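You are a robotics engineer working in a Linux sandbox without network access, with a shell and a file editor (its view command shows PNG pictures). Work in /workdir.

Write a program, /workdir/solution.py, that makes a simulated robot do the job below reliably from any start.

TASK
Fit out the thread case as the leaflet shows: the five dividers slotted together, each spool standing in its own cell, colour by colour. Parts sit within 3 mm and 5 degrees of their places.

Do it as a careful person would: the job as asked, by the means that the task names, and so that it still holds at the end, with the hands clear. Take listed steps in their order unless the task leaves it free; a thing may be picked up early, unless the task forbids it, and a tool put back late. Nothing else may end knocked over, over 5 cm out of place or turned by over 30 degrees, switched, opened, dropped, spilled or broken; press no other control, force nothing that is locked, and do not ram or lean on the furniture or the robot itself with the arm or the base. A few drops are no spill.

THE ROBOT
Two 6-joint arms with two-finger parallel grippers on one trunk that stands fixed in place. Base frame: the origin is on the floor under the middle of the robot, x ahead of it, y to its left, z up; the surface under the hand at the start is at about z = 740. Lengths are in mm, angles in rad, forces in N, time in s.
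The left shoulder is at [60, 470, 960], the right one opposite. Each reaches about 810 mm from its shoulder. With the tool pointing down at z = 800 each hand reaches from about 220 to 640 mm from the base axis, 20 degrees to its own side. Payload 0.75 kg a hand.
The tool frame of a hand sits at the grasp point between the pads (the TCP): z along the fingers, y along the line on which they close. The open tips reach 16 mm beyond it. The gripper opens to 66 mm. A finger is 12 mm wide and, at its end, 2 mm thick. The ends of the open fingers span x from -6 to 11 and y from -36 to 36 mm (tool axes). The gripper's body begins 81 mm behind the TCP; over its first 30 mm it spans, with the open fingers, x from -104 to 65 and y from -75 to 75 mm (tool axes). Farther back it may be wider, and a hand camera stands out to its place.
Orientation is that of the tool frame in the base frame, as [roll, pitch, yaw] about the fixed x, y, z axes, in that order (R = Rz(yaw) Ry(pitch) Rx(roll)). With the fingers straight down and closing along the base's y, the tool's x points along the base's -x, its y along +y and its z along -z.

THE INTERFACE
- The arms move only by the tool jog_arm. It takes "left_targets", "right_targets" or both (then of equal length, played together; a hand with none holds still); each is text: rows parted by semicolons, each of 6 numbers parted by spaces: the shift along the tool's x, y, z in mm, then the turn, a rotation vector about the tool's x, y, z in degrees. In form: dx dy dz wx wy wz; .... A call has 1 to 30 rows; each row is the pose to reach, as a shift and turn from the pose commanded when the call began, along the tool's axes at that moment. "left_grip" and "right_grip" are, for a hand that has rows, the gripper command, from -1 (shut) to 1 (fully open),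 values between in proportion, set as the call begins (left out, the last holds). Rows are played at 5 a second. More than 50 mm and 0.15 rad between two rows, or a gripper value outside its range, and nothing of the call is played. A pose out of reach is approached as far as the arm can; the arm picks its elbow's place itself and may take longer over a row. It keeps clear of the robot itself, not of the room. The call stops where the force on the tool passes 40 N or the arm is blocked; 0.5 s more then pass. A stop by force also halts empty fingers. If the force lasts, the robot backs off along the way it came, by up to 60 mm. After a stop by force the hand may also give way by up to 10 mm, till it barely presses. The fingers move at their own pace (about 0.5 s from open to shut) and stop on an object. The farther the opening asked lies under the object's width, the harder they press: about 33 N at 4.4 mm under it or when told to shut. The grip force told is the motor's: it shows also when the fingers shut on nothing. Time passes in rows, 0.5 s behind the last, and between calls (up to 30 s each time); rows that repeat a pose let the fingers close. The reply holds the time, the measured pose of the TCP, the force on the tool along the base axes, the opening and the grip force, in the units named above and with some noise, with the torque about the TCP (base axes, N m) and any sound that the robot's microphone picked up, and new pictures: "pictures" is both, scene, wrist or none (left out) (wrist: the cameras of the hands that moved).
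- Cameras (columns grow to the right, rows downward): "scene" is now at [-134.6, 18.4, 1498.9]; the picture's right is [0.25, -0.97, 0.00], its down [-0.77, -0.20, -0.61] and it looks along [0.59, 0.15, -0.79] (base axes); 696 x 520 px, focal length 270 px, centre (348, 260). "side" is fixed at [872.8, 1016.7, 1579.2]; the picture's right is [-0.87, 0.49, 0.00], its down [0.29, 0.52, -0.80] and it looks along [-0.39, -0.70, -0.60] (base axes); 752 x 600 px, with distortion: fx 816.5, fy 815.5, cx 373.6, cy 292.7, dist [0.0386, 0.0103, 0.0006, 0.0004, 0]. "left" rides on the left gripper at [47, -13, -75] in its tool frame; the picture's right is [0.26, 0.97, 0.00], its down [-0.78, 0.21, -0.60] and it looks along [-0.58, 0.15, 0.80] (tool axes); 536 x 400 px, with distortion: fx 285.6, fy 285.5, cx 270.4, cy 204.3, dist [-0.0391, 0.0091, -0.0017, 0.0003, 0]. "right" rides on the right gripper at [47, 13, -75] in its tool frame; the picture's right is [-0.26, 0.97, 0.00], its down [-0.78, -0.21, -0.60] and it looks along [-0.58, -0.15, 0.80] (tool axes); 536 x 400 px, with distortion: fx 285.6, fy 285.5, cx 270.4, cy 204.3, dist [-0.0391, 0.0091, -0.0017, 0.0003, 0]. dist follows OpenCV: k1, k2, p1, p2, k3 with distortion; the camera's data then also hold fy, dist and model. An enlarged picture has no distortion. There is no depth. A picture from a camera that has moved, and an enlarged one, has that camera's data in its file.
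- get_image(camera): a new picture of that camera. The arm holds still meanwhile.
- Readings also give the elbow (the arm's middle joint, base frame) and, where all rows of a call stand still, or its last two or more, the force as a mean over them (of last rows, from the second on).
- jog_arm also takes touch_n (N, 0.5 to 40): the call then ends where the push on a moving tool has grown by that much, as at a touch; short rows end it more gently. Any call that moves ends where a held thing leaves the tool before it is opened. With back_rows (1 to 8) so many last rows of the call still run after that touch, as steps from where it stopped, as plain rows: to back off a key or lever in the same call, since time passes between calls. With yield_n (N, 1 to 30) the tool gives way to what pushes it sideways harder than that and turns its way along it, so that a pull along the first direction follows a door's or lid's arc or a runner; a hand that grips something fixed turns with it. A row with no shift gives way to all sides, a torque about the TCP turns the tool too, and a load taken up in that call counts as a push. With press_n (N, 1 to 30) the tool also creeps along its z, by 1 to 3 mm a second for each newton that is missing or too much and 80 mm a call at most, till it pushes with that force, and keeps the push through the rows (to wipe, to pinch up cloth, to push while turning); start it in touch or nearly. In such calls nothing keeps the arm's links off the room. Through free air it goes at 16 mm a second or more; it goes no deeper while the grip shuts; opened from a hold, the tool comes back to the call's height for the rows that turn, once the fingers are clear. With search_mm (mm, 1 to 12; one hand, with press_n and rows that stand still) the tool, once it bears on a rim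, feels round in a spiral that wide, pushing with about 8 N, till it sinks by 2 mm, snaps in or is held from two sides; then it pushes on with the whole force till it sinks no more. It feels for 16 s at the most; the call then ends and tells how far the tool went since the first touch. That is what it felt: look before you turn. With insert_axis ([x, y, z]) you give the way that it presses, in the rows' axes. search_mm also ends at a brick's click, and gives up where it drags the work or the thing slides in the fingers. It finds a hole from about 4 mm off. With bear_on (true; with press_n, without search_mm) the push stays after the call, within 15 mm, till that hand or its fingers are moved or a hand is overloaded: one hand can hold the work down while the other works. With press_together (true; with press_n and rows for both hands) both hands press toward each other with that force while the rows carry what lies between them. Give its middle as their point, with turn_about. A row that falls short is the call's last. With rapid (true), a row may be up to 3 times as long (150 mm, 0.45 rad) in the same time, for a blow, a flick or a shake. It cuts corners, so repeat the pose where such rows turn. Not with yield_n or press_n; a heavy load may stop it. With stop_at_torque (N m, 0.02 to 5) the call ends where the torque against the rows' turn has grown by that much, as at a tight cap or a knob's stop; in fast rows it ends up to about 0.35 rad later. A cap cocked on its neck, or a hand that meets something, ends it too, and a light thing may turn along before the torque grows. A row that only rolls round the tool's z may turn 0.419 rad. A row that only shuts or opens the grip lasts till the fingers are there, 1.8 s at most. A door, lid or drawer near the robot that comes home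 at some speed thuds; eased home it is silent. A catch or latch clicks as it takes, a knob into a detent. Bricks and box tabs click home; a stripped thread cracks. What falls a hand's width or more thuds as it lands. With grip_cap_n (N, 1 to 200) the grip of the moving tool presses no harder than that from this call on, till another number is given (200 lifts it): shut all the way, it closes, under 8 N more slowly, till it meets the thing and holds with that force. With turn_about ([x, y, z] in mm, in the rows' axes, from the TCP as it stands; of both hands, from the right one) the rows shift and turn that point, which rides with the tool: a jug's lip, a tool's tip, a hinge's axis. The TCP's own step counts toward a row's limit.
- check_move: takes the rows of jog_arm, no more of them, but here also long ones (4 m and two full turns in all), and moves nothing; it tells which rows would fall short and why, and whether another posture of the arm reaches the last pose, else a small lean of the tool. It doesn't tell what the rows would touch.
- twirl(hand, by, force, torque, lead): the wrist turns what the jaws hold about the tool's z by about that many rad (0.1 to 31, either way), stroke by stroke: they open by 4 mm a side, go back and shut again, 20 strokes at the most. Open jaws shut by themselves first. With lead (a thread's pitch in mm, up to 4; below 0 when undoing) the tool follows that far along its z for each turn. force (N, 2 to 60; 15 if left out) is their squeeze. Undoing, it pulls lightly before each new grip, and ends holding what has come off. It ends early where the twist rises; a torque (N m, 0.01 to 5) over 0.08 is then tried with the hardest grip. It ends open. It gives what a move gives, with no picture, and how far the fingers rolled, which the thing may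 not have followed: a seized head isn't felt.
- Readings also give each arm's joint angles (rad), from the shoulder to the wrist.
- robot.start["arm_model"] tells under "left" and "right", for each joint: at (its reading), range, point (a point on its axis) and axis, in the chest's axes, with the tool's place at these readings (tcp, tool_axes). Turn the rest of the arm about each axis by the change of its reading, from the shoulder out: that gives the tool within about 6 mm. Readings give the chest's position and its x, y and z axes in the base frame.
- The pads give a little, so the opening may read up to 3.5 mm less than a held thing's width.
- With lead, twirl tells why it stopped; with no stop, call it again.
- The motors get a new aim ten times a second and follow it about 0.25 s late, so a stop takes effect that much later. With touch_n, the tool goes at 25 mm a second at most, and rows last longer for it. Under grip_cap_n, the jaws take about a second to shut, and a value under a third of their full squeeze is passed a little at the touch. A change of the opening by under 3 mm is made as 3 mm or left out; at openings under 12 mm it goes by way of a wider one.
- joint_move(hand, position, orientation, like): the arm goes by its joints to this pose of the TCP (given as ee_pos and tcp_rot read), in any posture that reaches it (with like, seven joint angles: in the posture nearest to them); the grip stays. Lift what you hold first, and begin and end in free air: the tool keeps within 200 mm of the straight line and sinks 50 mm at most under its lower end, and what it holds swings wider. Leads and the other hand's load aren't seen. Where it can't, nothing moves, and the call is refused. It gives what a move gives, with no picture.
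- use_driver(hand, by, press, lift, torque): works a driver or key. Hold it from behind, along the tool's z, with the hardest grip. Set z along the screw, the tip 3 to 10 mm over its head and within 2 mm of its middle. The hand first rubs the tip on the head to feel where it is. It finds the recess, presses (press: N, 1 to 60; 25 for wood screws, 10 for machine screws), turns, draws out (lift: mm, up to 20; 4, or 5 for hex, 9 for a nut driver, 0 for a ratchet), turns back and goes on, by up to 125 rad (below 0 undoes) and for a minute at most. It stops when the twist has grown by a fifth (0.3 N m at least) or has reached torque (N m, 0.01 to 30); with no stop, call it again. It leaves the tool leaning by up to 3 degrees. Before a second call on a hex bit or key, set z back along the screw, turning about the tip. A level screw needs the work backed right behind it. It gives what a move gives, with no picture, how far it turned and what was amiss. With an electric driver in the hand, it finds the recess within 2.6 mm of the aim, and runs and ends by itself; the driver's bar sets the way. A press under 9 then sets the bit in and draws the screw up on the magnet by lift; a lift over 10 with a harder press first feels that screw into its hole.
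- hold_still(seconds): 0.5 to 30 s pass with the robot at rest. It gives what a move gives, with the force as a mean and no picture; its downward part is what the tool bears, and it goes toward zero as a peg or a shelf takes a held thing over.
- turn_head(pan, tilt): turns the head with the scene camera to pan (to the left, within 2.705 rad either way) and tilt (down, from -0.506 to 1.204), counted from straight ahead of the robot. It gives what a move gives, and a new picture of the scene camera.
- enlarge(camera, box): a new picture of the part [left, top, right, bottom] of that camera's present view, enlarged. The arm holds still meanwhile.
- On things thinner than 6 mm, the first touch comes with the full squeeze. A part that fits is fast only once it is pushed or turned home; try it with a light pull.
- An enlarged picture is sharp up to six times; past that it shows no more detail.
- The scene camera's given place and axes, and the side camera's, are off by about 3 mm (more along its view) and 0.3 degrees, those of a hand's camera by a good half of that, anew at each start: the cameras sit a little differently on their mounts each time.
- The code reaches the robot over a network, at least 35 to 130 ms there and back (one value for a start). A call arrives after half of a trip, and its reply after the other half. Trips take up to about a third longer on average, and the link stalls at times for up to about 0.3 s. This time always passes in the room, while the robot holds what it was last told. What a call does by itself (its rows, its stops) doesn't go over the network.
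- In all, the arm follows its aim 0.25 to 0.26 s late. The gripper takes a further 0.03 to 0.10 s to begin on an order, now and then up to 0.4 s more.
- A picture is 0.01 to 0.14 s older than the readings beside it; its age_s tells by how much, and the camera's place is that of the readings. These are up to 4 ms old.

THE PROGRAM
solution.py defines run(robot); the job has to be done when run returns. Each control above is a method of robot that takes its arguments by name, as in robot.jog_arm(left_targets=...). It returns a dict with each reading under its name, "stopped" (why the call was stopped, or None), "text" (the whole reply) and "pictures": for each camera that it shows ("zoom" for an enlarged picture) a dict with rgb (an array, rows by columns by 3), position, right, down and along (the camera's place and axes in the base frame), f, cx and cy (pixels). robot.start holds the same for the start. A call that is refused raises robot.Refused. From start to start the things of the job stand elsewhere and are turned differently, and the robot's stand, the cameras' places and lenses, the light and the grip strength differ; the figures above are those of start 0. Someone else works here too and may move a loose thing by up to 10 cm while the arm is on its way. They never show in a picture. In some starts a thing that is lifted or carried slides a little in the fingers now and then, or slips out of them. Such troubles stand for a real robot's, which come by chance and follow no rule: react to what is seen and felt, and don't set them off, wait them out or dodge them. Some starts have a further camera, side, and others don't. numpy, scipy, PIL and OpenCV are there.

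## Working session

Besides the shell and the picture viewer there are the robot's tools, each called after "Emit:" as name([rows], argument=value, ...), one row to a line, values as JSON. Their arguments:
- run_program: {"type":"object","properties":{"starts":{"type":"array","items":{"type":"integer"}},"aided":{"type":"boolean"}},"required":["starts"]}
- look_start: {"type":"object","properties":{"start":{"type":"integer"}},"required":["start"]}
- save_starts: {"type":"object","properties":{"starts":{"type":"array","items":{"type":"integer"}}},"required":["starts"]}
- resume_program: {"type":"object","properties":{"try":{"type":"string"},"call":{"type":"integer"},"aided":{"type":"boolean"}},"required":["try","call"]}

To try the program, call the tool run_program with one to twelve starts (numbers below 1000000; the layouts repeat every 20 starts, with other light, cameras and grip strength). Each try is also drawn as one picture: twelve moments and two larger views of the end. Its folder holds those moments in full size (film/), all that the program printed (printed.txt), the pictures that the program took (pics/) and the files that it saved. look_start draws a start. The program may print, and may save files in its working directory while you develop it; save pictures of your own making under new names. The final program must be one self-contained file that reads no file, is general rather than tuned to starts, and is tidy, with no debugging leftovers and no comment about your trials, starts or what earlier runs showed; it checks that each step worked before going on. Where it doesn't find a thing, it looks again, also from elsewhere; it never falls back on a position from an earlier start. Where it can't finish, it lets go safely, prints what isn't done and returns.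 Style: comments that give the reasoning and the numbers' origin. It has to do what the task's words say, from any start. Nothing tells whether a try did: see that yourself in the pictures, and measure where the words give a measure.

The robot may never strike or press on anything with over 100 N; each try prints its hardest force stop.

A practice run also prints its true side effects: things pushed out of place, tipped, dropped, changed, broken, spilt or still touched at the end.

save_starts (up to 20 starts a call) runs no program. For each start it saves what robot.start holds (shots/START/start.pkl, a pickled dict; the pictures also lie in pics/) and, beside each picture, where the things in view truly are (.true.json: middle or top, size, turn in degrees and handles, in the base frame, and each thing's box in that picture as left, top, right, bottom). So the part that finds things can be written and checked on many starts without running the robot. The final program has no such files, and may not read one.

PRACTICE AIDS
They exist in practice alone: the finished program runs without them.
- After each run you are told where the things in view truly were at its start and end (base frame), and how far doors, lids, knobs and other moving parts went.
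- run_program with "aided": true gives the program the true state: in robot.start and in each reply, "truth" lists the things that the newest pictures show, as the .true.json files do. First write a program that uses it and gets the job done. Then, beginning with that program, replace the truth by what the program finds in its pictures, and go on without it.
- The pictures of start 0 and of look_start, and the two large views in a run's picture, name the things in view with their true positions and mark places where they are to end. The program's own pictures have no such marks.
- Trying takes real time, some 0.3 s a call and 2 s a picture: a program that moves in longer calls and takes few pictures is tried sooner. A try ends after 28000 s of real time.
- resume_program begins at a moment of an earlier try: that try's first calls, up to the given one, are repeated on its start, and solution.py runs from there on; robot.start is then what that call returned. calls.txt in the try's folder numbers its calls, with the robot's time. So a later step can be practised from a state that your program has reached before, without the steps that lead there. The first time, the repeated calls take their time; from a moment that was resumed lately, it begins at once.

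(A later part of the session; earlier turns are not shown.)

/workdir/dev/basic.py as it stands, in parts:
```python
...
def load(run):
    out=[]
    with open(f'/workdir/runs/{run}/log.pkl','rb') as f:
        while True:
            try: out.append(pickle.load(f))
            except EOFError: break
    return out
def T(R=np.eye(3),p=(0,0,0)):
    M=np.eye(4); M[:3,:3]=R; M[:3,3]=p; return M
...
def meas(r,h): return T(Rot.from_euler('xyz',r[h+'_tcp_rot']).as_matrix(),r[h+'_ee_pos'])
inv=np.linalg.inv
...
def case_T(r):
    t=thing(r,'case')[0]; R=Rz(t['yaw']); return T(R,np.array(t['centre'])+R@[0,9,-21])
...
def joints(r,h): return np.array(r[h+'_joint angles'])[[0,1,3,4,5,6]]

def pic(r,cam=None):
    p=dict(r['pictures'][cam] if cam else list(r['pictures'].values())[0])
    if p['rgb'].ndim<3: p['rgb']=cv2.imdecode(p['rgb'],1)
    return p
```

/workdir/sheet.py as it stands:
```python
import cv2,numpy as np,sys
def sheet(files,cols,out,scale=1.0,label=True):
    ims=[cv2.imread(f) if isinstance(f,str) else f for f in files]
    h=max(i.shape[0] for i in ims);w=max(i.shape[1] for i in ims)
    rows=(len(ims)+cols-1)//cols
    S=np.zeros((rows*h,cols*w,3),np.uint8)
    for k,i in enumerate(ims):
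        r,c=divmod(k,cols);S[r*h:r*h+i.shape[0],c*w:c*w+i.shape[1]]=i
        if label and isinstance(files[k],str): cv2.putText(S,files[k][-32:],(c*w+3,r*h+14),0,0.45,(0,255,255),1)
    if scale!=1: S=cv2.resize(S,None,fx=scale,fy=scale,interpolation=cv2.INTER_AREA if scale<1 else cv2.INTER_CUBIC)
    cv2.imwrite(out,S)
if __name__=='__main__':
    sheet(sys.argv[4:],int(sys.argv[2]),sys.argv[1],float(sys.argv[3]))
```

View /workdir/v/a.png

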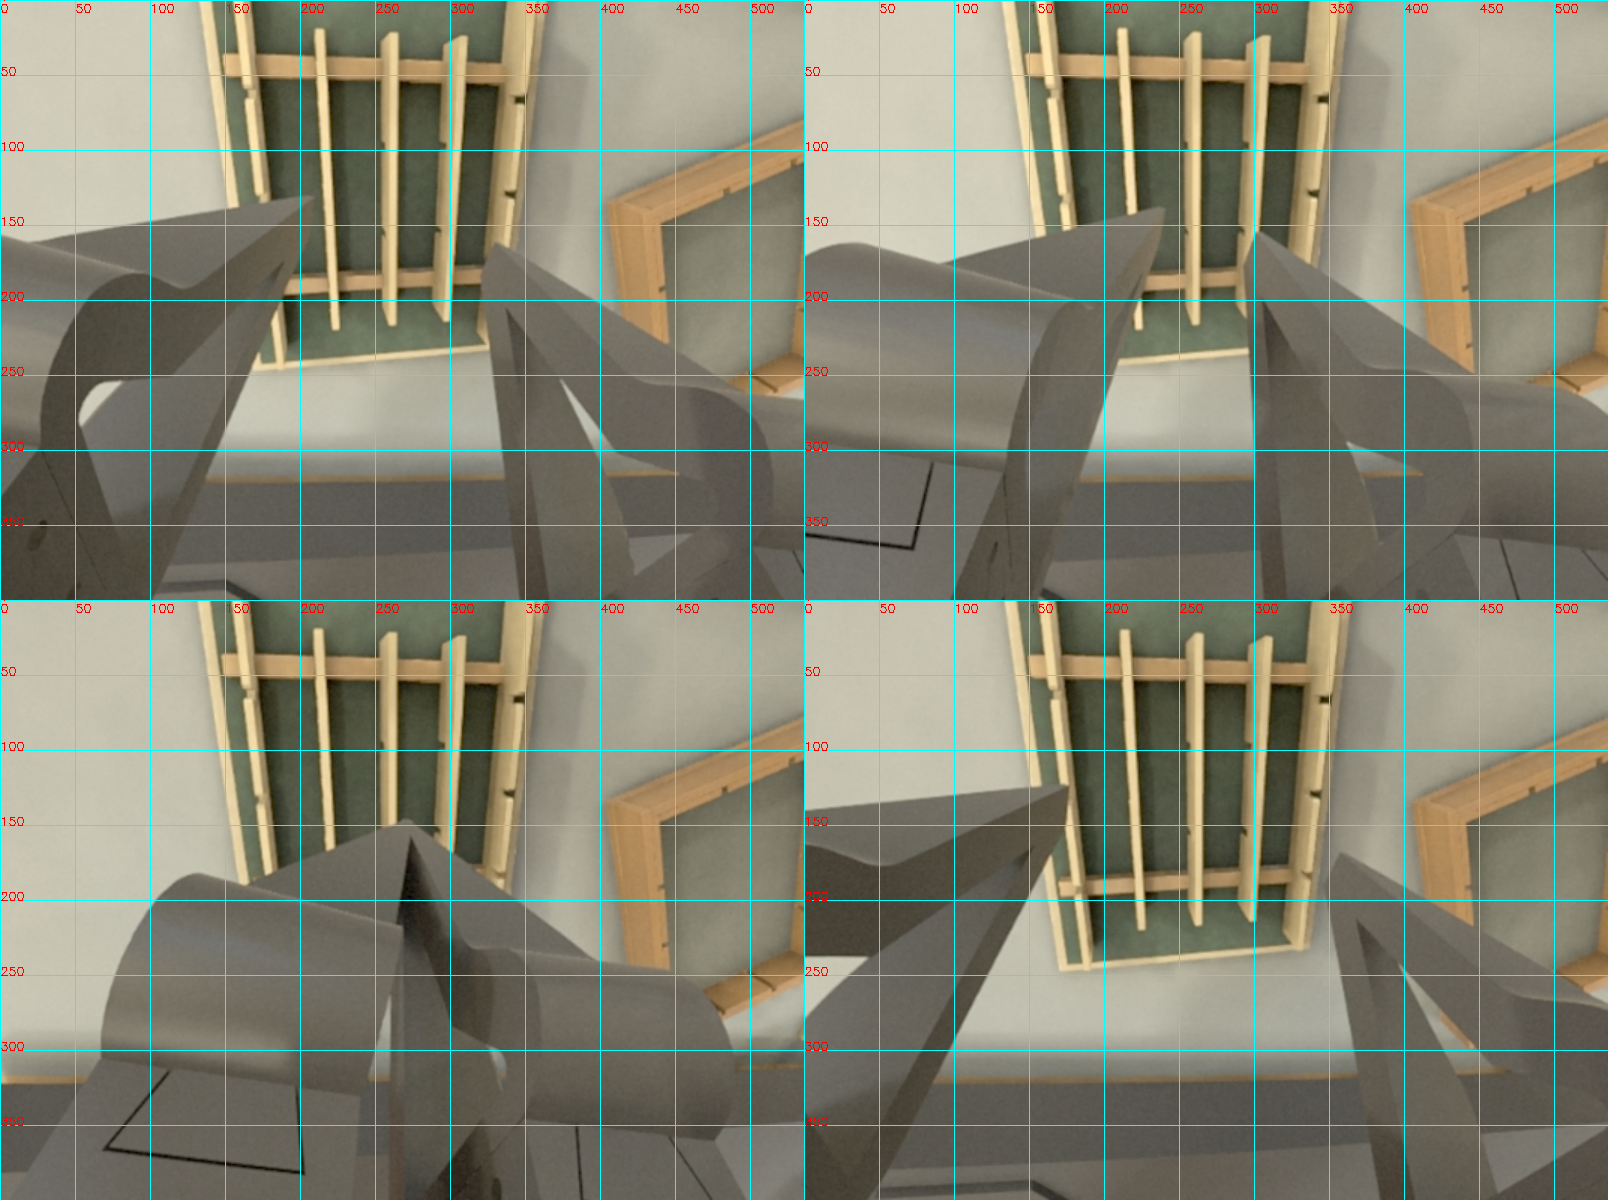

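```bash
cd /workdir; python3 - <<'E'
import sys; sys.path.insert(0,'/workdir/dev')
from basic import *
np.set_printoptions(precision=2,suppress=True,linewidth=200)
L=load('004_start6'); r=[l[3] for l in L if l[0]==47 and l[1]!='note'][0]; p=pic(r)
M=inv(meas(r,'left'))@T(np.c_[p['right'],p['down'],p['along']],p['position']); print(M)
Ms=np.array([(inv(meas(l[3],'left'))@T(np.c_[q['right'],q['down'],q['along']],q['position']))[:3,3] for l in L[1:] if 'left' in l[3].get('pictures',{}) for q in [l[3]['pictures']['left']]]); print(Ms.mean(0),Ms.std(0))
Kc=np.array([[p['f'],0,p['cx']],[0,p['fy'],p['cy']],[0,0,1]])
def ray(u): a=cv2.undistortPoints(np.array([[u]],float),Kc,np.array(p['dist']))[0,0]; d=M[:3,:3]@[a[0],a[1],1]; return d/np.linalg.norm(d)
def tri(obs):
    A=np.zeros((3,3));b=np.zeros(3)
    for y,u in obs:
        d=ray(u); Q=np.eye(3)-np.outer(d,d); A+=Q; b+=Q@(M[:3,3]-[0,y,0])
    return np.linalg.solve(A,b)
print('tip+',tri([(-33,(176,124)),(-22,(208,131)),(-11,(240,139)),(0,(272,147)),(33,(357,168)),(22,(331,162)),(11,(301,154))]))
print('tip-',tri([(33,(347,190)),(22,(321,183)),(11,(293,177)),(-33,(174,148)),(-22,(206,155))]))
print('knuckle outer',tri([(0,(130,182)),(-11,(35,162))]))
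def onplane(u,y): d=ray(u); return M[:3,3]+d*(y-M[1,3])/d[1]
print('inner face -x edge',onplane((347,190),33),onplane((380,400),33),onplane((347,400),22),onplane((38,400),-33))
print('inner face +x edge',onplane((430,255),22),onplane((490,262),22),onplane((515,320),22),onplane((370,245),11),onplane((420,250),11),onplane((443,300),11),onplane((55,178),-33))
def line(obs):
    N=[];b=[]
    for y,u,v in obs:
        n=np.cross(ray(u),ray(v)); n/=np.linalg.norm(n); o=M[:3,3]-[0,y,0]; c=n@o
        if y<0: n=n*[1,-1,1]
        N.append(n); b.append(c)
    N=np.array(N);b=np.array(b)
    for z in (16,0,-20,-40,-55): print(z,np.linalg.lstsq(N[:,:2],b-N[:,2]*z,rcond=None)[:2])
line([(-33,(174,123),(0,140)),(-22,(206,130),(20,162)),(-11,(238,138),(92,176)),(-1e-3,(270,146),(163,189)),(33,(359,168),(536,258)),(22,(333,162),(490,257)),(11,(303,154),(447,250)),(0,(274,147),(400,241))])
from sheet import sheet
ims=[pic(l[3])['rgb'][...,::-1] for l in load('004_start10') if l[0] in (6,) and l[1]!='note']
a=cv2.imread('runs/002_start1/pics/006_zoom.png')
sheet(ims+[a],2,'v/a.png',1.3)
E
```

```text
[[  0.26  -0.78  -0.58  46.96]
 [  0.97   0.21   0.15 -11.71]
 [ -0.    -0.6    0.8  -76.06]
 [  0.     0.     0.     1.  ]]
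[ 47.11 -12.49 -75.97] [0.55 0.55 0.29]
tip+ [ 5.16 -0.11 15.9 ]
tip- [-4.39  0.01 16.03]
knuckle outer [ 24.63 -23.52 -46.61]
inner face -x edge [-4.81 33.   15.94] [-20.16  33.   -50.91] [-15.74  22.   -53.16] [ -8.83 -33.   -60.45]
inner face +x edge [ 20.94  22.   -44.4 ] [ 28.13  22.   -52.2 ] [ 26.2   22.   -59.08] [ 21.04  11.   -44.98] [ 28.61  11.   -53.2 ] [ 28.04  11.   -59.51] [ 22.35 -33.   -46.  ]
16 (array([5.2 , 1.01]), array([0.1]))
0 (array([9.01, 6.9 ]), array([0.27]))
-20 (array([13.78, 14.26]), array([1.27]))
-40 (array([18.55, 21.63]), array([3.15]))
-55 (array([22.13, 27.15]), array([5.13]))
```

View /workdir/v/a.png

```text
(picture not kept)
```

```bash
cd /workdir; mkdir -p src; cat > src/a_head.py <<'E'
"""Fit out the thread case: slot in the five dividers, then stand the twelve spools in their cells."""

import itertools

import cv2
import numpy as np
from scipy.optimize import linear_sum_assignment
from scipy.spatial.transform import Rotation

cv2.setNumThreads(1)

# ---------------------------------------------------------------------------------------------
# Poses: 4 x 4 matrices in mm. A twist is a shift (mm) and a rotation vector (rad).
# ---------------------------------------------------------------------------------------------

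X, Y, Z = np.eye(3)
DEG = np.pi / 180
inv, norm = np.linalg.inv, np.linalg.norm


def unit(v):
    return v / np.maximum(norm(v, axis=-1, keepdims=True), 1e-12)


def frame(rot, pos):
    pose = np.eye(4)
    pose[:3, :3], pose[:3, 3] = rot, pos
    return pose


def shift(x=0.0, y=0.0, z=0.0):
    return frame(np.eye(3), (x, y, z))


def turn(vector):
    return frame(cv2.Rodrigues(np.asarray(vector, float))[0], 0)


def carry(pose, points):
    return np.asarray(points, float) @ pose[:3, :3].T + pose[:3, 3]


def twist_to(goal, pose):
    """The twist, in base axes and about the pose's own origin, that takes pose to goal."""
    spin = Rotation.from_matrix(goal[:3, :3] @ pose[:3, :3].T).as_rotvec()
    return np.r_[goal[:3, 3] - pose[:3, 3], spin]


def twisted(pose, twist, about=None):
    about = pose[:3, 3] if about is None else about
    return shift(*(about + twist[:3])) @ turn(twist[3:]) @ shift(*-about) @ pose


def heading(vector):
    return np.arctan2(vector[1], vector[0])


def wrapped(angle):
    return (angle + np.pi) % (2 * np.pi) - np.pi


def lean(pose):
    """The angle between the pose's z axis and straight up."""
    return np.arccos(np.clip(pose[2, 2], -1, 1))


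E
cat > src/b_shapes.py <<'E'
# ---------------------------------------------------------------------------------------------
# The parts: sizes and colours, measured in enlarged pictures of them.
# ---------------------------------------------------------------------------------------------

TABLE = 740.0                       # height of the table top, from the task
PITCH = 52.0                        # from cell to cell: 48 mm of cell and 4 mm of divider
RIM, FLOOR = 42.0, 8.0              # heights in the case, above its underside
INNER, OUTER = (102.0, 76.0), (114.0, 88.0)     # half sizes of the case
GROOVE = (5.0, 5.0)                 # width and depth
SPOOL_HEIGHT = 60.0

# A tone is (mean of the logs of R, G and B; log R/G; log G/B). Shade and exposure change only
# the first figure, and the cameras' casts move the other two by about 0.05.
TONES = {
    "table": (4.55, 0.05, 0.20), "board": (4.55, 0.22, 0.52), "felt": (3.70, 0.00, 0.30),
    "oak": (4.25, 0.43, 0.62), "birch": (4.60, 0.22, 0.54), "core": (4.95, 0.10, 0.24),
    "bore": (3.90, 0.08, 0.20), "brass": (4.10, 0.35, 1.00),
    "red": (3.85, 1.21, 0.21), "orange": (4.20, 0.71, 0.96), "yellow": (4.25, 0.28, 1.46),
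    "green": (3.95, -0.48, 0.92), "teal": (4.05, -0.86, 0.22), "blue": (4.00, -0.17, -0.44),
    "purple": (4.10, 0.61, -0.48), "pink": (4.50, 0.60, 0.03), "brown": (3.75, 0.43, 0.47),
    "white": (4.80, 0.11, 0.25), "grey": (4.30, 0.08, 0.17), "black": (3.30, 0.07, 0.14),
}
STUFF = {name: number for number, name in enumerate(TONES)}
TONE = np.array(list(TONES.values()), np.float32)
# Strong colours pale in shade and in glare, so they are allowed to stray farther.
TONE_SPREAD = np.c_[np.full(len(TONE), 0.55),
                    0.07 + 0.17 * abs(TONE[:, 1:] - TONE[0, 1:])].astype(np.float32)


class Boxes:
    """A shape made of boxes along its own axes, each (stuff, x0, x1, y0, y1, z0, z1)."""

    def __init__(self, boxes, plain=()):
        self.stuff = np.array([STUFF[box[0]] for box in boxes])
        spans = np.sort(np.array([box[1:] for box in boxes], np.float32).reshape(-1, 3, 2))
        self.low, self.high = spans[..., 0], spans[..., 1]
        self.middle = (self.low.min(0) + self.high.max(0)) / 2
        self.radius = norm(self.high.max(0) - self.middle)
        self.edges = [(np.insert(corner, axis, span[axis, 0]), axis, np.ptp(span[axis]))
                      for span, box in zip(spans, boxes) if box[0] not in plain
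                      for axis in range(3)
                      for corner in itertools.product(*np.delete(span, axis, 0))]

    def outline(self, eye, step):
        """Points about a step apart on all edges, and the edges' directions there."""
        start, axis, length = (np.array(column) for column in zip(*self.edges))
        count = np.maximum(np.round(length / step), 1).astype(int)
        edge = np.repeat(np.arange(len(count)), count)
        along = (np.arange(len(edge)) - (np.cumsum(count) - count)[edge] + 0.5) / count[edge]
        way = np.eye(3)[axis[edge]]
        return start[edge] + way * (along * length[edge])[:, None], way

    def cast(self, eye, rays):
        """For each ray the distance to the shape (inf if it misses), the stuff and the face."""
        slope = (1 / np.where(rays == 0, 1e-9, rays)).astype(np.float32).T[:, :, None]
        a = (self.low - eye.astype(np.float32)).T[:, None] * slope
        b = (self.high - eye.astype(np.float32)).T[:, None] * slope
        near = np.minimum(a, b)
        enter = near.max(0)
        enter[(enter > np.maximum(a, b).min(0)) | (enter < 0)] = np.inf
        ray, box = np.arange(len(rays)), enter.argmin(1)
        return enter[ray, box], self.stuff[box], near[:, ray, box].argmax(0)

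    def distance(self, points):
        gap = np.maximum(self.low - points[:, None], points[:, None] - self.high)
        return (norm(np.maximum(gap, 0), axis=2) + np.minimum(gap.max(2), 0)).min(1)


class Drums:
    """A shape made of cone sections round its own z axis, each (stuff, z0, z1, r0, r1)."""

    def __init__(self, drums):
        self.stuff = np.array([STUFF[drum[0]] for drum in drums])
        self.drums = np.array([drum[1:] for drum in drums], float)
        self.middle = Z * self.drums[:, 1].max() / 2
        self.radius = np.hypot(self.middle[2], self.drums[:, 2:].max())

    def outline(self, eye, step):
        points, ways = [], []
        for z0, z1, r0, r1 in self.drums:
            for z, r in ((z0, r0), (z1, r1)):
                angle = np.linspace(0, 2 * np.pi, max(12, int(2 * np.pi * r / step)), False)
                points.append(np.c_[r * np.cos(angle), r * np.sin(angle), 0 * angle + z])
                ways.append(np.c_[-np.sin(angle), np.cos(angle), 0 * angle])
            # The two lines along which the line of sight grazes the mantle.
            graze = (r0 + (r1 - r0) * (eye[2] - z0) / (z1 - z0)) / max(norm(eye[:2]), 1e-6)
            for angle in heading(eye) + np.arccos([graze] * 2) * (1, -1) if abs(graze) < 1 else ():
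                out = np.array([np.cos(angle), np.sin(angle), 0])
                line = (r1 - r0) * out + (z1 - z0) * Z
                count = max(1, round(norm(line) / step))
                points.append(r0 * out + z0 * Z + np.outer(np.arange(count) + 0.5, line / count))
                ways.append(np.tile(unit(line), (count, 1)))
        return np.vstack(points), np.vstack(ways)

    def cast(self, eye, rays):
        z0, z1, r0, r1 = self.drums.T
        taper = (r1 - r0) / (z1 - z0)
        flat, rise = rays[:, :2], rays[:, 2:] + 1e-12
        at_eye = r0 + taper * (eye[2] - z0)
        square, cross, far = (flat ** 2).sum(1)[:, None], flat @ eye[:2, None], eye[:2] @ eye[:2]
        a, b = square - (taper * rise) ** 2, cross - at_eye * taper * rise
        root = b * b - a * (far - at_eye ** 2)
        mantle = (-b - np.sqrt(abs(root))) / a
        height = eye[2] + mantle * rise
        mantle[(root < 0) | (height < z0) | (height > z1)] = np.inf
        cap = (np.where(rise < 0, z1, z0) - eye[2]) / rise
        cap[far + 2 * cap * cross + cap ** 2 * square > np.where(rise < 0, r1, r0) ** 2] = np.inf
        both = np.c_[mantle, cap]
        both[both < 0] = np.inf
        face = both.argmin(1)
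        return both[np.arange(len(rays)), face], self.stuff[face % len(z0)], face

    def distance(self, points):
        z0, z1, r0, r1 = self.drums.T
        out = norm(points[:, :2], axis=1)[:, None] - np.maximum(r0, r1)
        over = np.maximum(z0 - points[:, 2:], points[:, 2:] - z1)
        outside = np.hypot(np.maximum(out, 0), np.maximum(over, 0))
        return (outside + np.minimum(np.maximum(out, over), 0)).min(1)


def between(half, cuts, width):
    """The pieces that are left of -half..half after slots of that width are cut out."""
    ends = [-half, *(cut + side * width / 2 for cut in cuts for side in (-1, 1)), half]
    return zip(ends[::2], ends[1::2])


SHORT_AT, LONG_AT = (-PITCH, 0.0, PITCH), (-PITCH / 2, PITCH / 2)


def case_shape():
    """Origin in the middle of the underside, x along the long side, the knob towards -y."""
    (ix, iy), (ox, oy), (width, depth) = INNER, OUTER, GROOVE
    boxes = [("felt", -ix - depth, ix + depth, -iy - depth, iy + depth, 1, FLOOR),
             ("brass", -9, 9, -oy, -oy - 18, 15, 33)]
    for s in (-1, 1):
        boxes += [("oak", -ox, ox, s * (iy + depth), s * oy, 0, RIM),
                  ("oak", s * (ix + depth), s * ox, -oy, oy, 0, RIM)]
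        boxes += [("oak", a, b, s * iy, s * (iy + depth), 1, RIM)
                  for a, b in between(ix + depth, SHORT_AT, width)]
        boxes += [("oak", s * ix, s * (ix + depth), a, b, 1, RIM)
                  for a, b in between(iy, LONG_AT, width)]
    return Boxes(boxes, plain=("brass",))


def divider_shape(long):
    """Origin in the middle, x along it, z up. Long ones are notched above, short ones below."""
    half, cuts, up = (106.5, SHORT_AT, 15) if long else (80.5, LONG_AT, -15)
    return Boxes([("birch", -half, half, -2, 2, -up, 0)]
                 + [("birch", a, b, -2, 2, 0, up) for a, b in between(half, cuts, GROOVE[0])])


def spool_shape(colour):
    """Origin in the middle of the foot, z up: flange, thread, shoulder, tube and its bore."""
    return Drums([("core", 0, 3, 18, 18), (colour, 3, 52, 16.5, 15), (colour, 52, 56, 15, 7),
                  ("core", 56, SPOOL_HEIGHT, 6, 6), ("bore", 59, SPOOL_HEIGHT + 0.01, 4.3, 4.3)])


class Body:
    def __init__(self, name, shape, pose):
        self.name, self.shape, self.pose = name, shape, pose

    @property
    def middle(self):
        return carry(self.pose, self.shape.middle)


E
cat > src/c_fit.py <<'E'
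# ---------------------------------------------------------------------------------------------
# Measuring: the parts' edges are drawn into the pictures and moved until they meet the real ones.
# ---------------------------------------------------------------------------------------------

def tones(rgb):
    r, g, b = np.moveaxis(np.log(rgb + np.float32(6)), -1, 0)     # 6: above the cameras' grain
    return np.stack([(r + g + b) / 3, r - g, g - b], -1)


def likeness(tone, stuff):
    """0..1: how well tones pass for that stuff; long-tailed, since shadows are tinted."""
    return (1 + (((tone - TONE[stuff]) / TONE_SPREAD[stuff]) ** 2).sum(-1) / 8) ** -3


class Picture:
    def __init__(self, data):
        self.rgb = np.asarray(data["rgb"], np.float32)
        self.size = np.array(self.rgb.shape[1::-1])
        self.focal = np.array([data["f"], data.get("fy", data["f"])])
        self.centre = np.array([data["cx"], data["cy"]]) - PIXEL_ORIGIN
        self.dist = np.array(data.get("dist", np.zeros(5)), float)
        u, _, v = np.linalg.svd(np.c_[data["right"], data["down"], data["along"]])
        self.pose = frame(u @ v, data["position"])
        self.hidden = np.zeros(self.rgb.shape[:2], np.uint8)      # where the robot is in the way

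    def project(self, points):
        """The pixels of points in the base frame, and their depths."""
        local = (np.atleast_2d(points) - self.pose[:3, 3]) @ self.pose[:3, :3]
        x, y = (local[:, :2] / np.maximum(local[:, 2:], 1)).T
        k1, k2, p1, p2, k3 = self.dist
        r2 = np.minimum(x * x + y * y, 2)
        gain = 1 + r2 * (k1 + r2 * (k2 + r2 * k3)) + 2 * np.clip(p1 * y + p2 * x, -0.01, 0.01)
        return np.c_[x * gain + p2 * r2, y * gain + p1 * r2] * self.focal + self.centre, local[:, 2]

    def rays(self, pixels):
        flat = (np.reshape(pixels, (-1, 1, 2)) - self.centre) / self.focal
        flat = cv2.undistortPoints(flat, np.eye(3), self.dist)[:, 0]
        return unit(np.c_[flat, np.ones(len(flat))]) @ self.pose[:3, :3].T

    def shows(self, pixels):
        cell = np.clip(np.round(pixels), 0, self.size - 1).astype(int)
        inside = ((pixels > 1) & (pixels < self.size - 2)).all(-1)
        return inside & (self.hidden[cell[..., 1], cell[..., 0]] == 0)

    def colours(self, pixels):
        return cv2.remap(self.rgb, pixels.astype(np.float32), None, cv2.INTER_LINEAR,
                         borderMode=cv2.BORDER_REPLICATE)

    def hide(self, corners):
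        """Leave out what lies behind the convex hull of these points."""
        pixels, depth = self.project(corners)
        if (depth > 1).sum() > 2:
            hull = cv2.convexHull(np.clip(pixels[depth > 1], -9000, 9000).astype(np.int32))
            cv2.fillConvexPoly(self.hidden, hull, 1)


PIXEL_ORIGIN = 0.5


def cast(bodies, eye, rays):
    """What each ray meets first: distance, stuff, and a number for the face (-1: the table)."""
    distance = np.full(len(rays), np.inf)
    stuff, face = np.full(len(rays), STUFF["table"]), np.full(len(rays), -1)
    for number, body in enumerate(bodies):
        middle = body.middle - eye
        near = np.flatnonzero(middle @ middle - (rays @ middle) ** 2 < body.shape.radius ** 2)
        if len(near):
            hit = body.shape.cast(carry(inv(body.pose), eye), rays[near] @ body.pose[:3, :3])
            first = hit[0] < distance[near]
            near = near[first]
            distance[near], stuff[near] = hit[0][first], hit[1][first]
            face[near] = hit[2][first] + 100 * number
    return distance, stuff, face


class Edges:
    """Points on the edges of a body that a picture should show, each with the places across
    the edge where the picture has a step between the two colours that are to be expected."""

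    CHOICES = 4

    def __init__(self, picture, body, bodies, reach, spacing):
        self.picture, self.body = picture, body
        self.count = 0
        eye = picture.pose[:3, 3]
        step = spacing * max(norm(body.middle - eye) - body.shape.radius / 2, 70) / picture.focal[0]
        local, ways = body.shape.outline(carry(inv(body.pose), eye), step)
        points = carry(body.pose, local)
        pixels, depth = picture.project(points)
        keep = np.flatnonzero(picture.shows(pixels) & (depth > 30))
        sight = points[keep] - eye
        keep = keep[cast(bodies, eye, unit(sight))[0] > norm(sight, axis=1) - 1]
        if not len(keep):
            return
        along = picture.project(carry(body.pose, local[keep] + 0.1 * ways[keep]))[0] - pixels[keep]
        across = unit(along)[:, ::-1] * (1, -1)
        # Edges seen end on, or shared by two boxes, would count many times over.
        slant = np.round(heading(across.T) / (np.pi / 4)).astype(int) % 4
        cell = (pixels[keep] / (0.7 * spacing)).astype(int)
        single = np.unique((cell[:, 0] * 1000 + cell[:, 1]) * 4 + slant, return_index=True)[1]
        sides = pixels[keep, None] + across[:, None] * np.array([-2.5, -0.4, 0.4, 2.5])[:, None]
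        _, stuff, face = (a.reshape(-1, 4) for a in cast(bodies, eye, picture.rays(sides)))
        crease = stuff[:, 1] == stuff[:, 2]
        good = (stuff[:, 0] == stuff[:, 1]) & (stuff[:, 2] == stuff[:, 3])
        good &= ~crease | ((face[:, 1] != face[:, 2]) & (face[:, 0] == face[:, 1])
                           & (face[:, 2] == face[:, 3]) & (reach < 2))
        good &= (stuff != STUFF["brass"]).all(1) & picture.shows(sides).all(1)
        good = np.flatnonzero(good)
        good = good[np.unique(((cell[:, 0] * 1000 + cell[:, 1]) * 4 + slant)[good], return_index=True)[1]]
        keep, self.count = keep[good], len(good)
        if self.count:
            self.local, self.pixels, self.across = local[keep], pixels[keep], across[good]
            self.crease = crease[good]
            self.reach = np.clip(reach * picture.focal[0] / depth[keep], 2.5, 90)
            self.search(stuff[good, 1, None], stuff[good, 2, None])

    def search(self, before, behind):
        half = int(self.reach.max()) + 4
        offsets = np.arange(-half, half + 1)
        line = self.pixels[:, None] + self.across[:, None] * offsets[:, None]
        aside = self.across[:, None, ::-1] * (1.2, -1.2)
        rgb = sum(self.picture.colours(line + k * aside) for k in (-1, 0, 1)) / 3
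        slope = norm(rgb[:, 2:] - rgb[:, :-2], axis=2)
        left, mid, right = slope[:, :-2], slope[:, 1:-1], slope[:, 2:]
        seen = self.picture.shows(line)
        peak = (mid >= left) & (mid > right) & (mid > 5) & seen[:, :-4] & seen[:, 4:]
        row, at = np.nonzero(peak & (abs(offsets[2:-2]) <= self.reach[:, None]))
        a, b = tones(rgb[row, at]), tones(rgb[row, at + 4])
        before, behind = before[row, 0], behind[row, 0]
        a_fits, b_fits = likeness(a, before), likeness(b, behind)
        # A shadow's edge has the same stuff on both sides, and a wrong edge has them swapped.
        rivals = (a_fits + likeness(a, behind)) * (b_fits + likeness(b, before))
        score = np.where(before == behind, 0.5, a_fits * b_fits / rivals) * (a_fits * b_fits) ** 0.25
        weight = np.zeros(mid.shape)
        weight[row, at] = score * (1 - np.exp(-((a - b) ** 2).sum(1) / 0.2 ** 2))
        place = offsets[2:-2] + 0.5 * (right - left) / np.maximum(2 * mid - left - right, 1e-3)
        best = np.argsort(-weight, axis=1)[:, :self.CHOICES]
        self.weight = np.take_along_axis(weight, best, 1)
        self.place = np.where(self.weight > 0, np.take_along_axis(place, best, 1), 0)

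    def slopes(self, freedoms):
        """How many pixels each point moves across its edge for a unit of each freedom."""
        points = carry(self.body.pose, self.local)
        here = self.picture.project(points)[0]
        pull = np.stack([((self.picture.project(points + 0.01 * axis)[0] - here)
                          * self.across).sum(1) / 0.01 for axis in (X, Y, Z)], 1)
        return np.hstack([((self.body in f.things) - (self.picture in f.things))
                          * np.c_[pull, np.cross(points - f.about, pull)] @ f.basis
                          for f in freedoms])


class Freedom:
    """Bodies and pictures that may move as one. The doubt about where they are is given as
    mm along and degrees about the axes of a frame."""

    def __init__(self, things, axes, mm, degrees):
        self.things, self.about = things, axes[:3, 3].copy()
        spread = np.r_[np.broadcast_to(mm, 3), np.broadcast_to(degrees, 3) * DEG]
        self.basis = (np.kron(np.eye(2), axes[:3, :3]) * spread)[:, spread > 0]
        self.spread = None          # after a fit: the covariance of the twist


class Fit:
    """Moves things within their freedoms until the bodies' edges lie on those in the pictures.
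    looks pairs each picture with the bodies to look for in it; bodies are all that may be in
    the way or behind; reach is how far (mm) an edge may be from where it is expected."""

    def __init__(self, looks, bodies, freedoms, reach, guesses=1):
        sizes = [f.basis.shape[1] for f in freedoms]
        parts = [slice(end - size, end) for size, end in zip(sizes, np.cumsum(sizes))]
        self.moved, self.edges = np.zeros(sum(sizes)), []
        spread = np.eye(sum(sizes))
        reaches = [reach / 2.5 ** k for k in range(6) if reach / 2.5 ** k > 1.5] + [1.0]
        for reach in reaches:
            spacing = 9 if reach > 4 else 5
            self.edges = [edges for picture, wanted in looks for body in wanted
                          if (edges := Edges(picture, body, bodies, reach, spacing)).count]
            if not self.edges:
                break
            step, spread = self.solve(freedoms, guesses if reach == reaches[0] else 1)
            self.moved += step
            for freedom, part in zip(freedoms, parts):
                twist = freedom.basis @ step[part]
                for thing in freedom.things:
                    thing.pose = twisted(thing.pose, twist, freedom.about)
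                freedom.about += twist[:3]
        for freedom, part in zip(freedoms, parts):
            freedom.spread = freedom.basis @ spread[part, part] @ freedom.basis.T

    def solve(self, freedoms, guesses):
        """Weighted least squares with soft matches that are drawn in step by step."""
        slopes = np.vstack([edges.slopes(freedoms) for edges in self.edges])
        place, weight, reach = (np.concatenate([getattr(edges, name) for edges in self.edges])
                                for name in ("place", "weight", "reach"))
        size = slopes.shape[1]

        def match(step, blur):
            share = weight * np.exp(-0.5 * ((place - (slopes @ step)[:, None]) / blur[:, None]) ** 2)
            total = share.sum(1)
            return (share * place).sum(1) / (total + 1e-12), total / (total + 0.08)

        starts = np.random.default_rng(0).normal(size=(guesses, size))
        starts *= 0.4 / np.sqrt(((slopes @ starts.T / reach[:, None]) ** 2).mean() + 0.16)
        starts[0] = 0
        found = []
        for step in starts:
            for part in (0.5, 0.35, 0.25, 0.2, 0.15, 0.12, 0.1, 0.1)[2 * bool(step.any()):]:
                blur = np.maximum(reach * part, 0.7)
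                aim, trust = match(step, blur)
                # Neighbouring points share their errors: about six count as one.
                rows = slopes.T * (trust / (6 * blur ** 2))
                spread = inv(rows @ slopes + np.eye(size))
                step = spread @ (rows @ aim - self.moved)
            found.append((trust.sum() - ((self.moved + step) ** 2).sum(), step, spread, trust))
        _, step, spread, trust = max(found, key=lambda result: result[0])
        ends = np.cumsum([edges.count for edges in self.edges])
        for edges, part in zip(self.edges, np.split(trust, ends)):
            edges.met = part > 0.4
        return step, spread

    def support(self, body=None, picture=None):
        """The share of the expected outline that was found, and the number of points found."""
        met = [edges.met[~edges.crease] for edges in self.edges
               if body in (None, edges.body) and picture in (None, edges.picture)]
        met = np.concatenate(met + [[]])
        return met.sum() / (len(met) + 3), int(met.sum())


E
cat > build.sh <<'E'
#!/bin/sh
cd /workdir; cat src/*.py > dev/sol.py
E
chmod +x build.sh; ./build.sh
cat > dev/util.py <<'E'
import os; os.environ['OPENBLAS_NUM_THREADS']='1'
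import sys; sys.path[:0]=['/workdir/dev','/workdir']
import basic, sol, time, pickle
from basic import load,pic,meas,Kin,joints,case_T,thing
from sol import *
from sheet import sheet
from plot import plot
np.set_printoptions(precision=2,suppress=True,linewidth=200)
def draw(p,edges,scale=2,crop=None):
    im=p.rgb[...,::-1].copy(); im=255*(im/255)**.75; im[p.hidden>0]=im[p.hidden>0]*.6+(70,0,0)
    im=cv2.resize(im.astype(np.uint8),None,fx=scale,fy=scale,interpolation=cv2.INTER_CUBIC)
    for e in edges:
        if e.picture is not p or not e.count: continue
        px=p.project(carry(e.body.pose,e.local))[0]
        for u,m,c in zip(px,getattr(e,'met',np.ones(e.count,bool)),e.crease):
            cv2.circle(im,tuple(int(v*16) for v in (u+.5)*scale-.5),20,((255,255,0) if c else (0,255,0)) if m else (0,0,255),-1,cv2.LINE_AA,4)
    if crop is not None: im=im[int(crop[1]*scale):int(crop[3]*scale),int(crop[0]*scale):int(crop[2]*scale)]
    return im
def tw(A,B): t=twist_to(A,B); t[3:]/=DEG; return t
def hide_fingers(p,tool,w):
    for s in(-1,1):
        for rings in (((17.5,6.5,3),(-46,22,27)),((-43,27,26),(-52,31,27),(-62,30,30),(-70,25,40))):
            p.hide(carry(tool,[(sx*x,s*(w/2+y),z) for z,x,t in rings for sx in(-1,1) for y in(-1.5,t)]))
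E
cat > dev/t_case.py <<'E'
from util import *
ims=[]
for run in ('004_start6','004_start10'):
    L=[l for l in load(run) if l[1]!='note']; C=case_T(L[0][3]); case=Body('case',case_shape(),C.copy())
    p=Picture(pic(L[4][3])); t=time.time()
    f=Fit([(p,[case])],[case],[Freedom([case],C,(8,8,3),(.3,.3,2))],12); print(run,tw(case.pose,C),f.support(),time.time()-t)
    if not ims: ims.append(draw(p,f.edges,1.54))
    out=[]
    for n,name,kw,r,dt in L[8:44]:
        p=Picture(pic(r)); M=meas(r,'left'); mount=inv(M)@p.pose; hide_fingers(p,M,66); t=time.time()
        fr=Freedom([p],M,6,3); f=Fit([(p,[case])],[case],[fr],30,8)
        if n<36: out.append((r,p.pose.copy(),fr.spread,f.support()))
        if n<36 and run=='004_start6': print(n,joints(r,'left'),tw(p.pose@inv(mount),M),'%.2f %d'%f.support(),round(time.time()-t,2))
        if n in(16,) and run=='004_start6': ims.append(draw(p,f.edges))
    pickle.dump((L[0][3],case.pose,out),open(f'/workdir/dev/cal_{run}.pkl','wb'))
sheet(ims,2,'/workdir/v/a.png',.85)
E
cd dev; python3 t_case.py
```

```text
004_start6 [ 0.48  0.38 -3.24 -0.08 -0.03 -0.28] (np.float64(0.8041237113402062), 390) 0.14469051361083984
8 [ 0.86 -0.22  2.09  0.02  0.65 -2.71] [ 0.76 -2.37  3.8  -1.12 -1.   -0.6 ] 0.86 163 0.07
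9 [ 0.99  0.15  1.83 -0.2   0.77 -2.33] [ 0.58 -4.33  2.06 -1.26 -0.65 -0.76] 0.83 135 0.08
10 [ 0.75  0.46  1.45  0.21  1.09 -2.62] [ 3.06 -3.12 -0.1  -1.12 -1.07 -0.46] 0.85 157 0.08
11 [ 1.12  0.63  1.14 -0.35  1.45 -1.49] [ 1.3  -3.51 -0.06 -1.13  0.12 -1.12] 0.80 121 0.07
12 [ 1.28  0.59  1.45 -0.62  1.2  -1.36] [-1.02 -4.97  0.32 -1.01  0.62 -1.19] 0.84 133 0.08
13 [ 0.98  0.57  1.34 -0.16  1.19 -1.73] [ 2.   -3.48 -0.13 -1.15 -0.31 -0.87] 0.81 122 0.08
14 [ 0.93  0.59  0.91 -0.13  1.72 -1.24] [ 1.63 -0.4  -0.87 -1.24 -0.41 -0.91] 0.82 136 0.07
15 [ 0.88  0.1   1.8  -0.06  1.01 -1.06] [-0.37  0.01  0.79 -0.84 -0.83 -0.58] 0.89 175 0.07
16 [ 1.32  0.91  0.67 -0.55  1.92 -0.65] [-1.37 -1.19  0.12 -1.14  0.51 -1.2 ] 0.91 184 0.08
17 [ 0.71  0.66  1.15  0.22  1.48 -0.99] [ 1.07  1.14 -2.49 -1.28 -0.88 -0.52] 0.84 169 0.08
18 [ 0.78  0.65  1.19  0.14  1.43 -0.87] [ 0.77  0.76 -1.72 -1.24 -0.71 -0.57] 0.92 166 0.09
19 [ 0.91  0.02  2.15 -0.04  0.61 -0.44] [-1.39  0.72 -0.44 -1.05 -0.63 -0.71] 0.71 168 0.08
20 [ 1.06  0.74  0.68 -0.19  1.95 -0.37] [-1.47 -0.44 -0.69 -1.16 -0.09 -0.93] 0.86 156 0.08
21 [ 0.66  0.5   1.23  0.29  1.58 -0.24] [-1.76  1.07 -1.29 -1.06 -0.97 -0.32] 0.82 176 0.08
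22 [0.95 0.45 1.48 0.03 1.21 0.31] [-3.81 -0.97 -0.71 -1.36 -0.44 -0.59] 0.78 166 0.08
23 [0.84 0.43 1.4  0.15 1.39 0.18] [-2.6   0.16 -1.14 -1.42 -0.59 -0.48] 0.81 176 0.08
24 [ 1.18  0.82  0.89 -0.24  1.7   0.75] [-5.19 -2.49 -1.48 -1.32  0.29 -0.88] 0.90 185 0.09
25 [ 1.16  0.56  1.14 -0.14  1.58  0.85] [-5.47 -2.14 -0.85 -1.44  0.07 -0.86] 0.93 175 0.08
26 [0.63 0.41 1.31 0.46 1.5  0.88] [-2.75 -1.87 -0.22 -1.09 -0.97 -0.11] 0.83 124 0.07
27 [0.61 0.7  0.98 0.51 1.69 0.91] [-2.39 -1.66 -0.38 -1.26 -0.84 -0.1 ] 0.80 123 0.07
28 [ 1.2   0.11  2.05 -0.34  0.63  1.8 ] [-6.95 -4.33  0.02 -1.39  0.22 -0.91] 0.93 213 0.08
29 [0.56 0.63 1.03 0.56 1.68 1.13] [-2.01 -1.68 -0.25 -1.17 -1.02 -0.02] 0.85 132 0.06
30 [0.55 0.48 1.51 0.67 1.27 1.  ] [-1.74 -1.62 -0.1  -0.83 -1.2   0.07] 0.84 145 0.07
31 [0.98 0.16 1.97 0.11 0.62 1.64] [-4.36 -4.32  1.26 -1.33 -0.69 -0.47] 0.75 155 0.07
32 [ 1.21  0.25  1.87 -0.41  0.73  2.38] [-6.92 -6.33 -0.18 -1.49  0.1  -0.97] 0.90 179 0.08
33 [ 1.12  0.25  1.59 -0.15  1.01  2.74] [-3.9  -6.65  1.25 -1.43 -0.48 -0.9 ] 0.88 136 0.07
34 [ 1.19  0.55  1.12 -0.23  1.38  2.8 ] [-3.15 -5.94  0.66 -1.84 -0.01 -1.01] 0.94 179 0.08
35 [ 0.97  0.3   1.7  -0.02  0.81  2.93] [-1.15 -6.4   1.72 -1.34 -0.75 -0.65] 0.76 122 0.08
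004_start10 [-3.58  1.2   1.48  0.04  0.1  -0.48] (np.float64(0.742152466367713), 331) 0.1111149787902832
```

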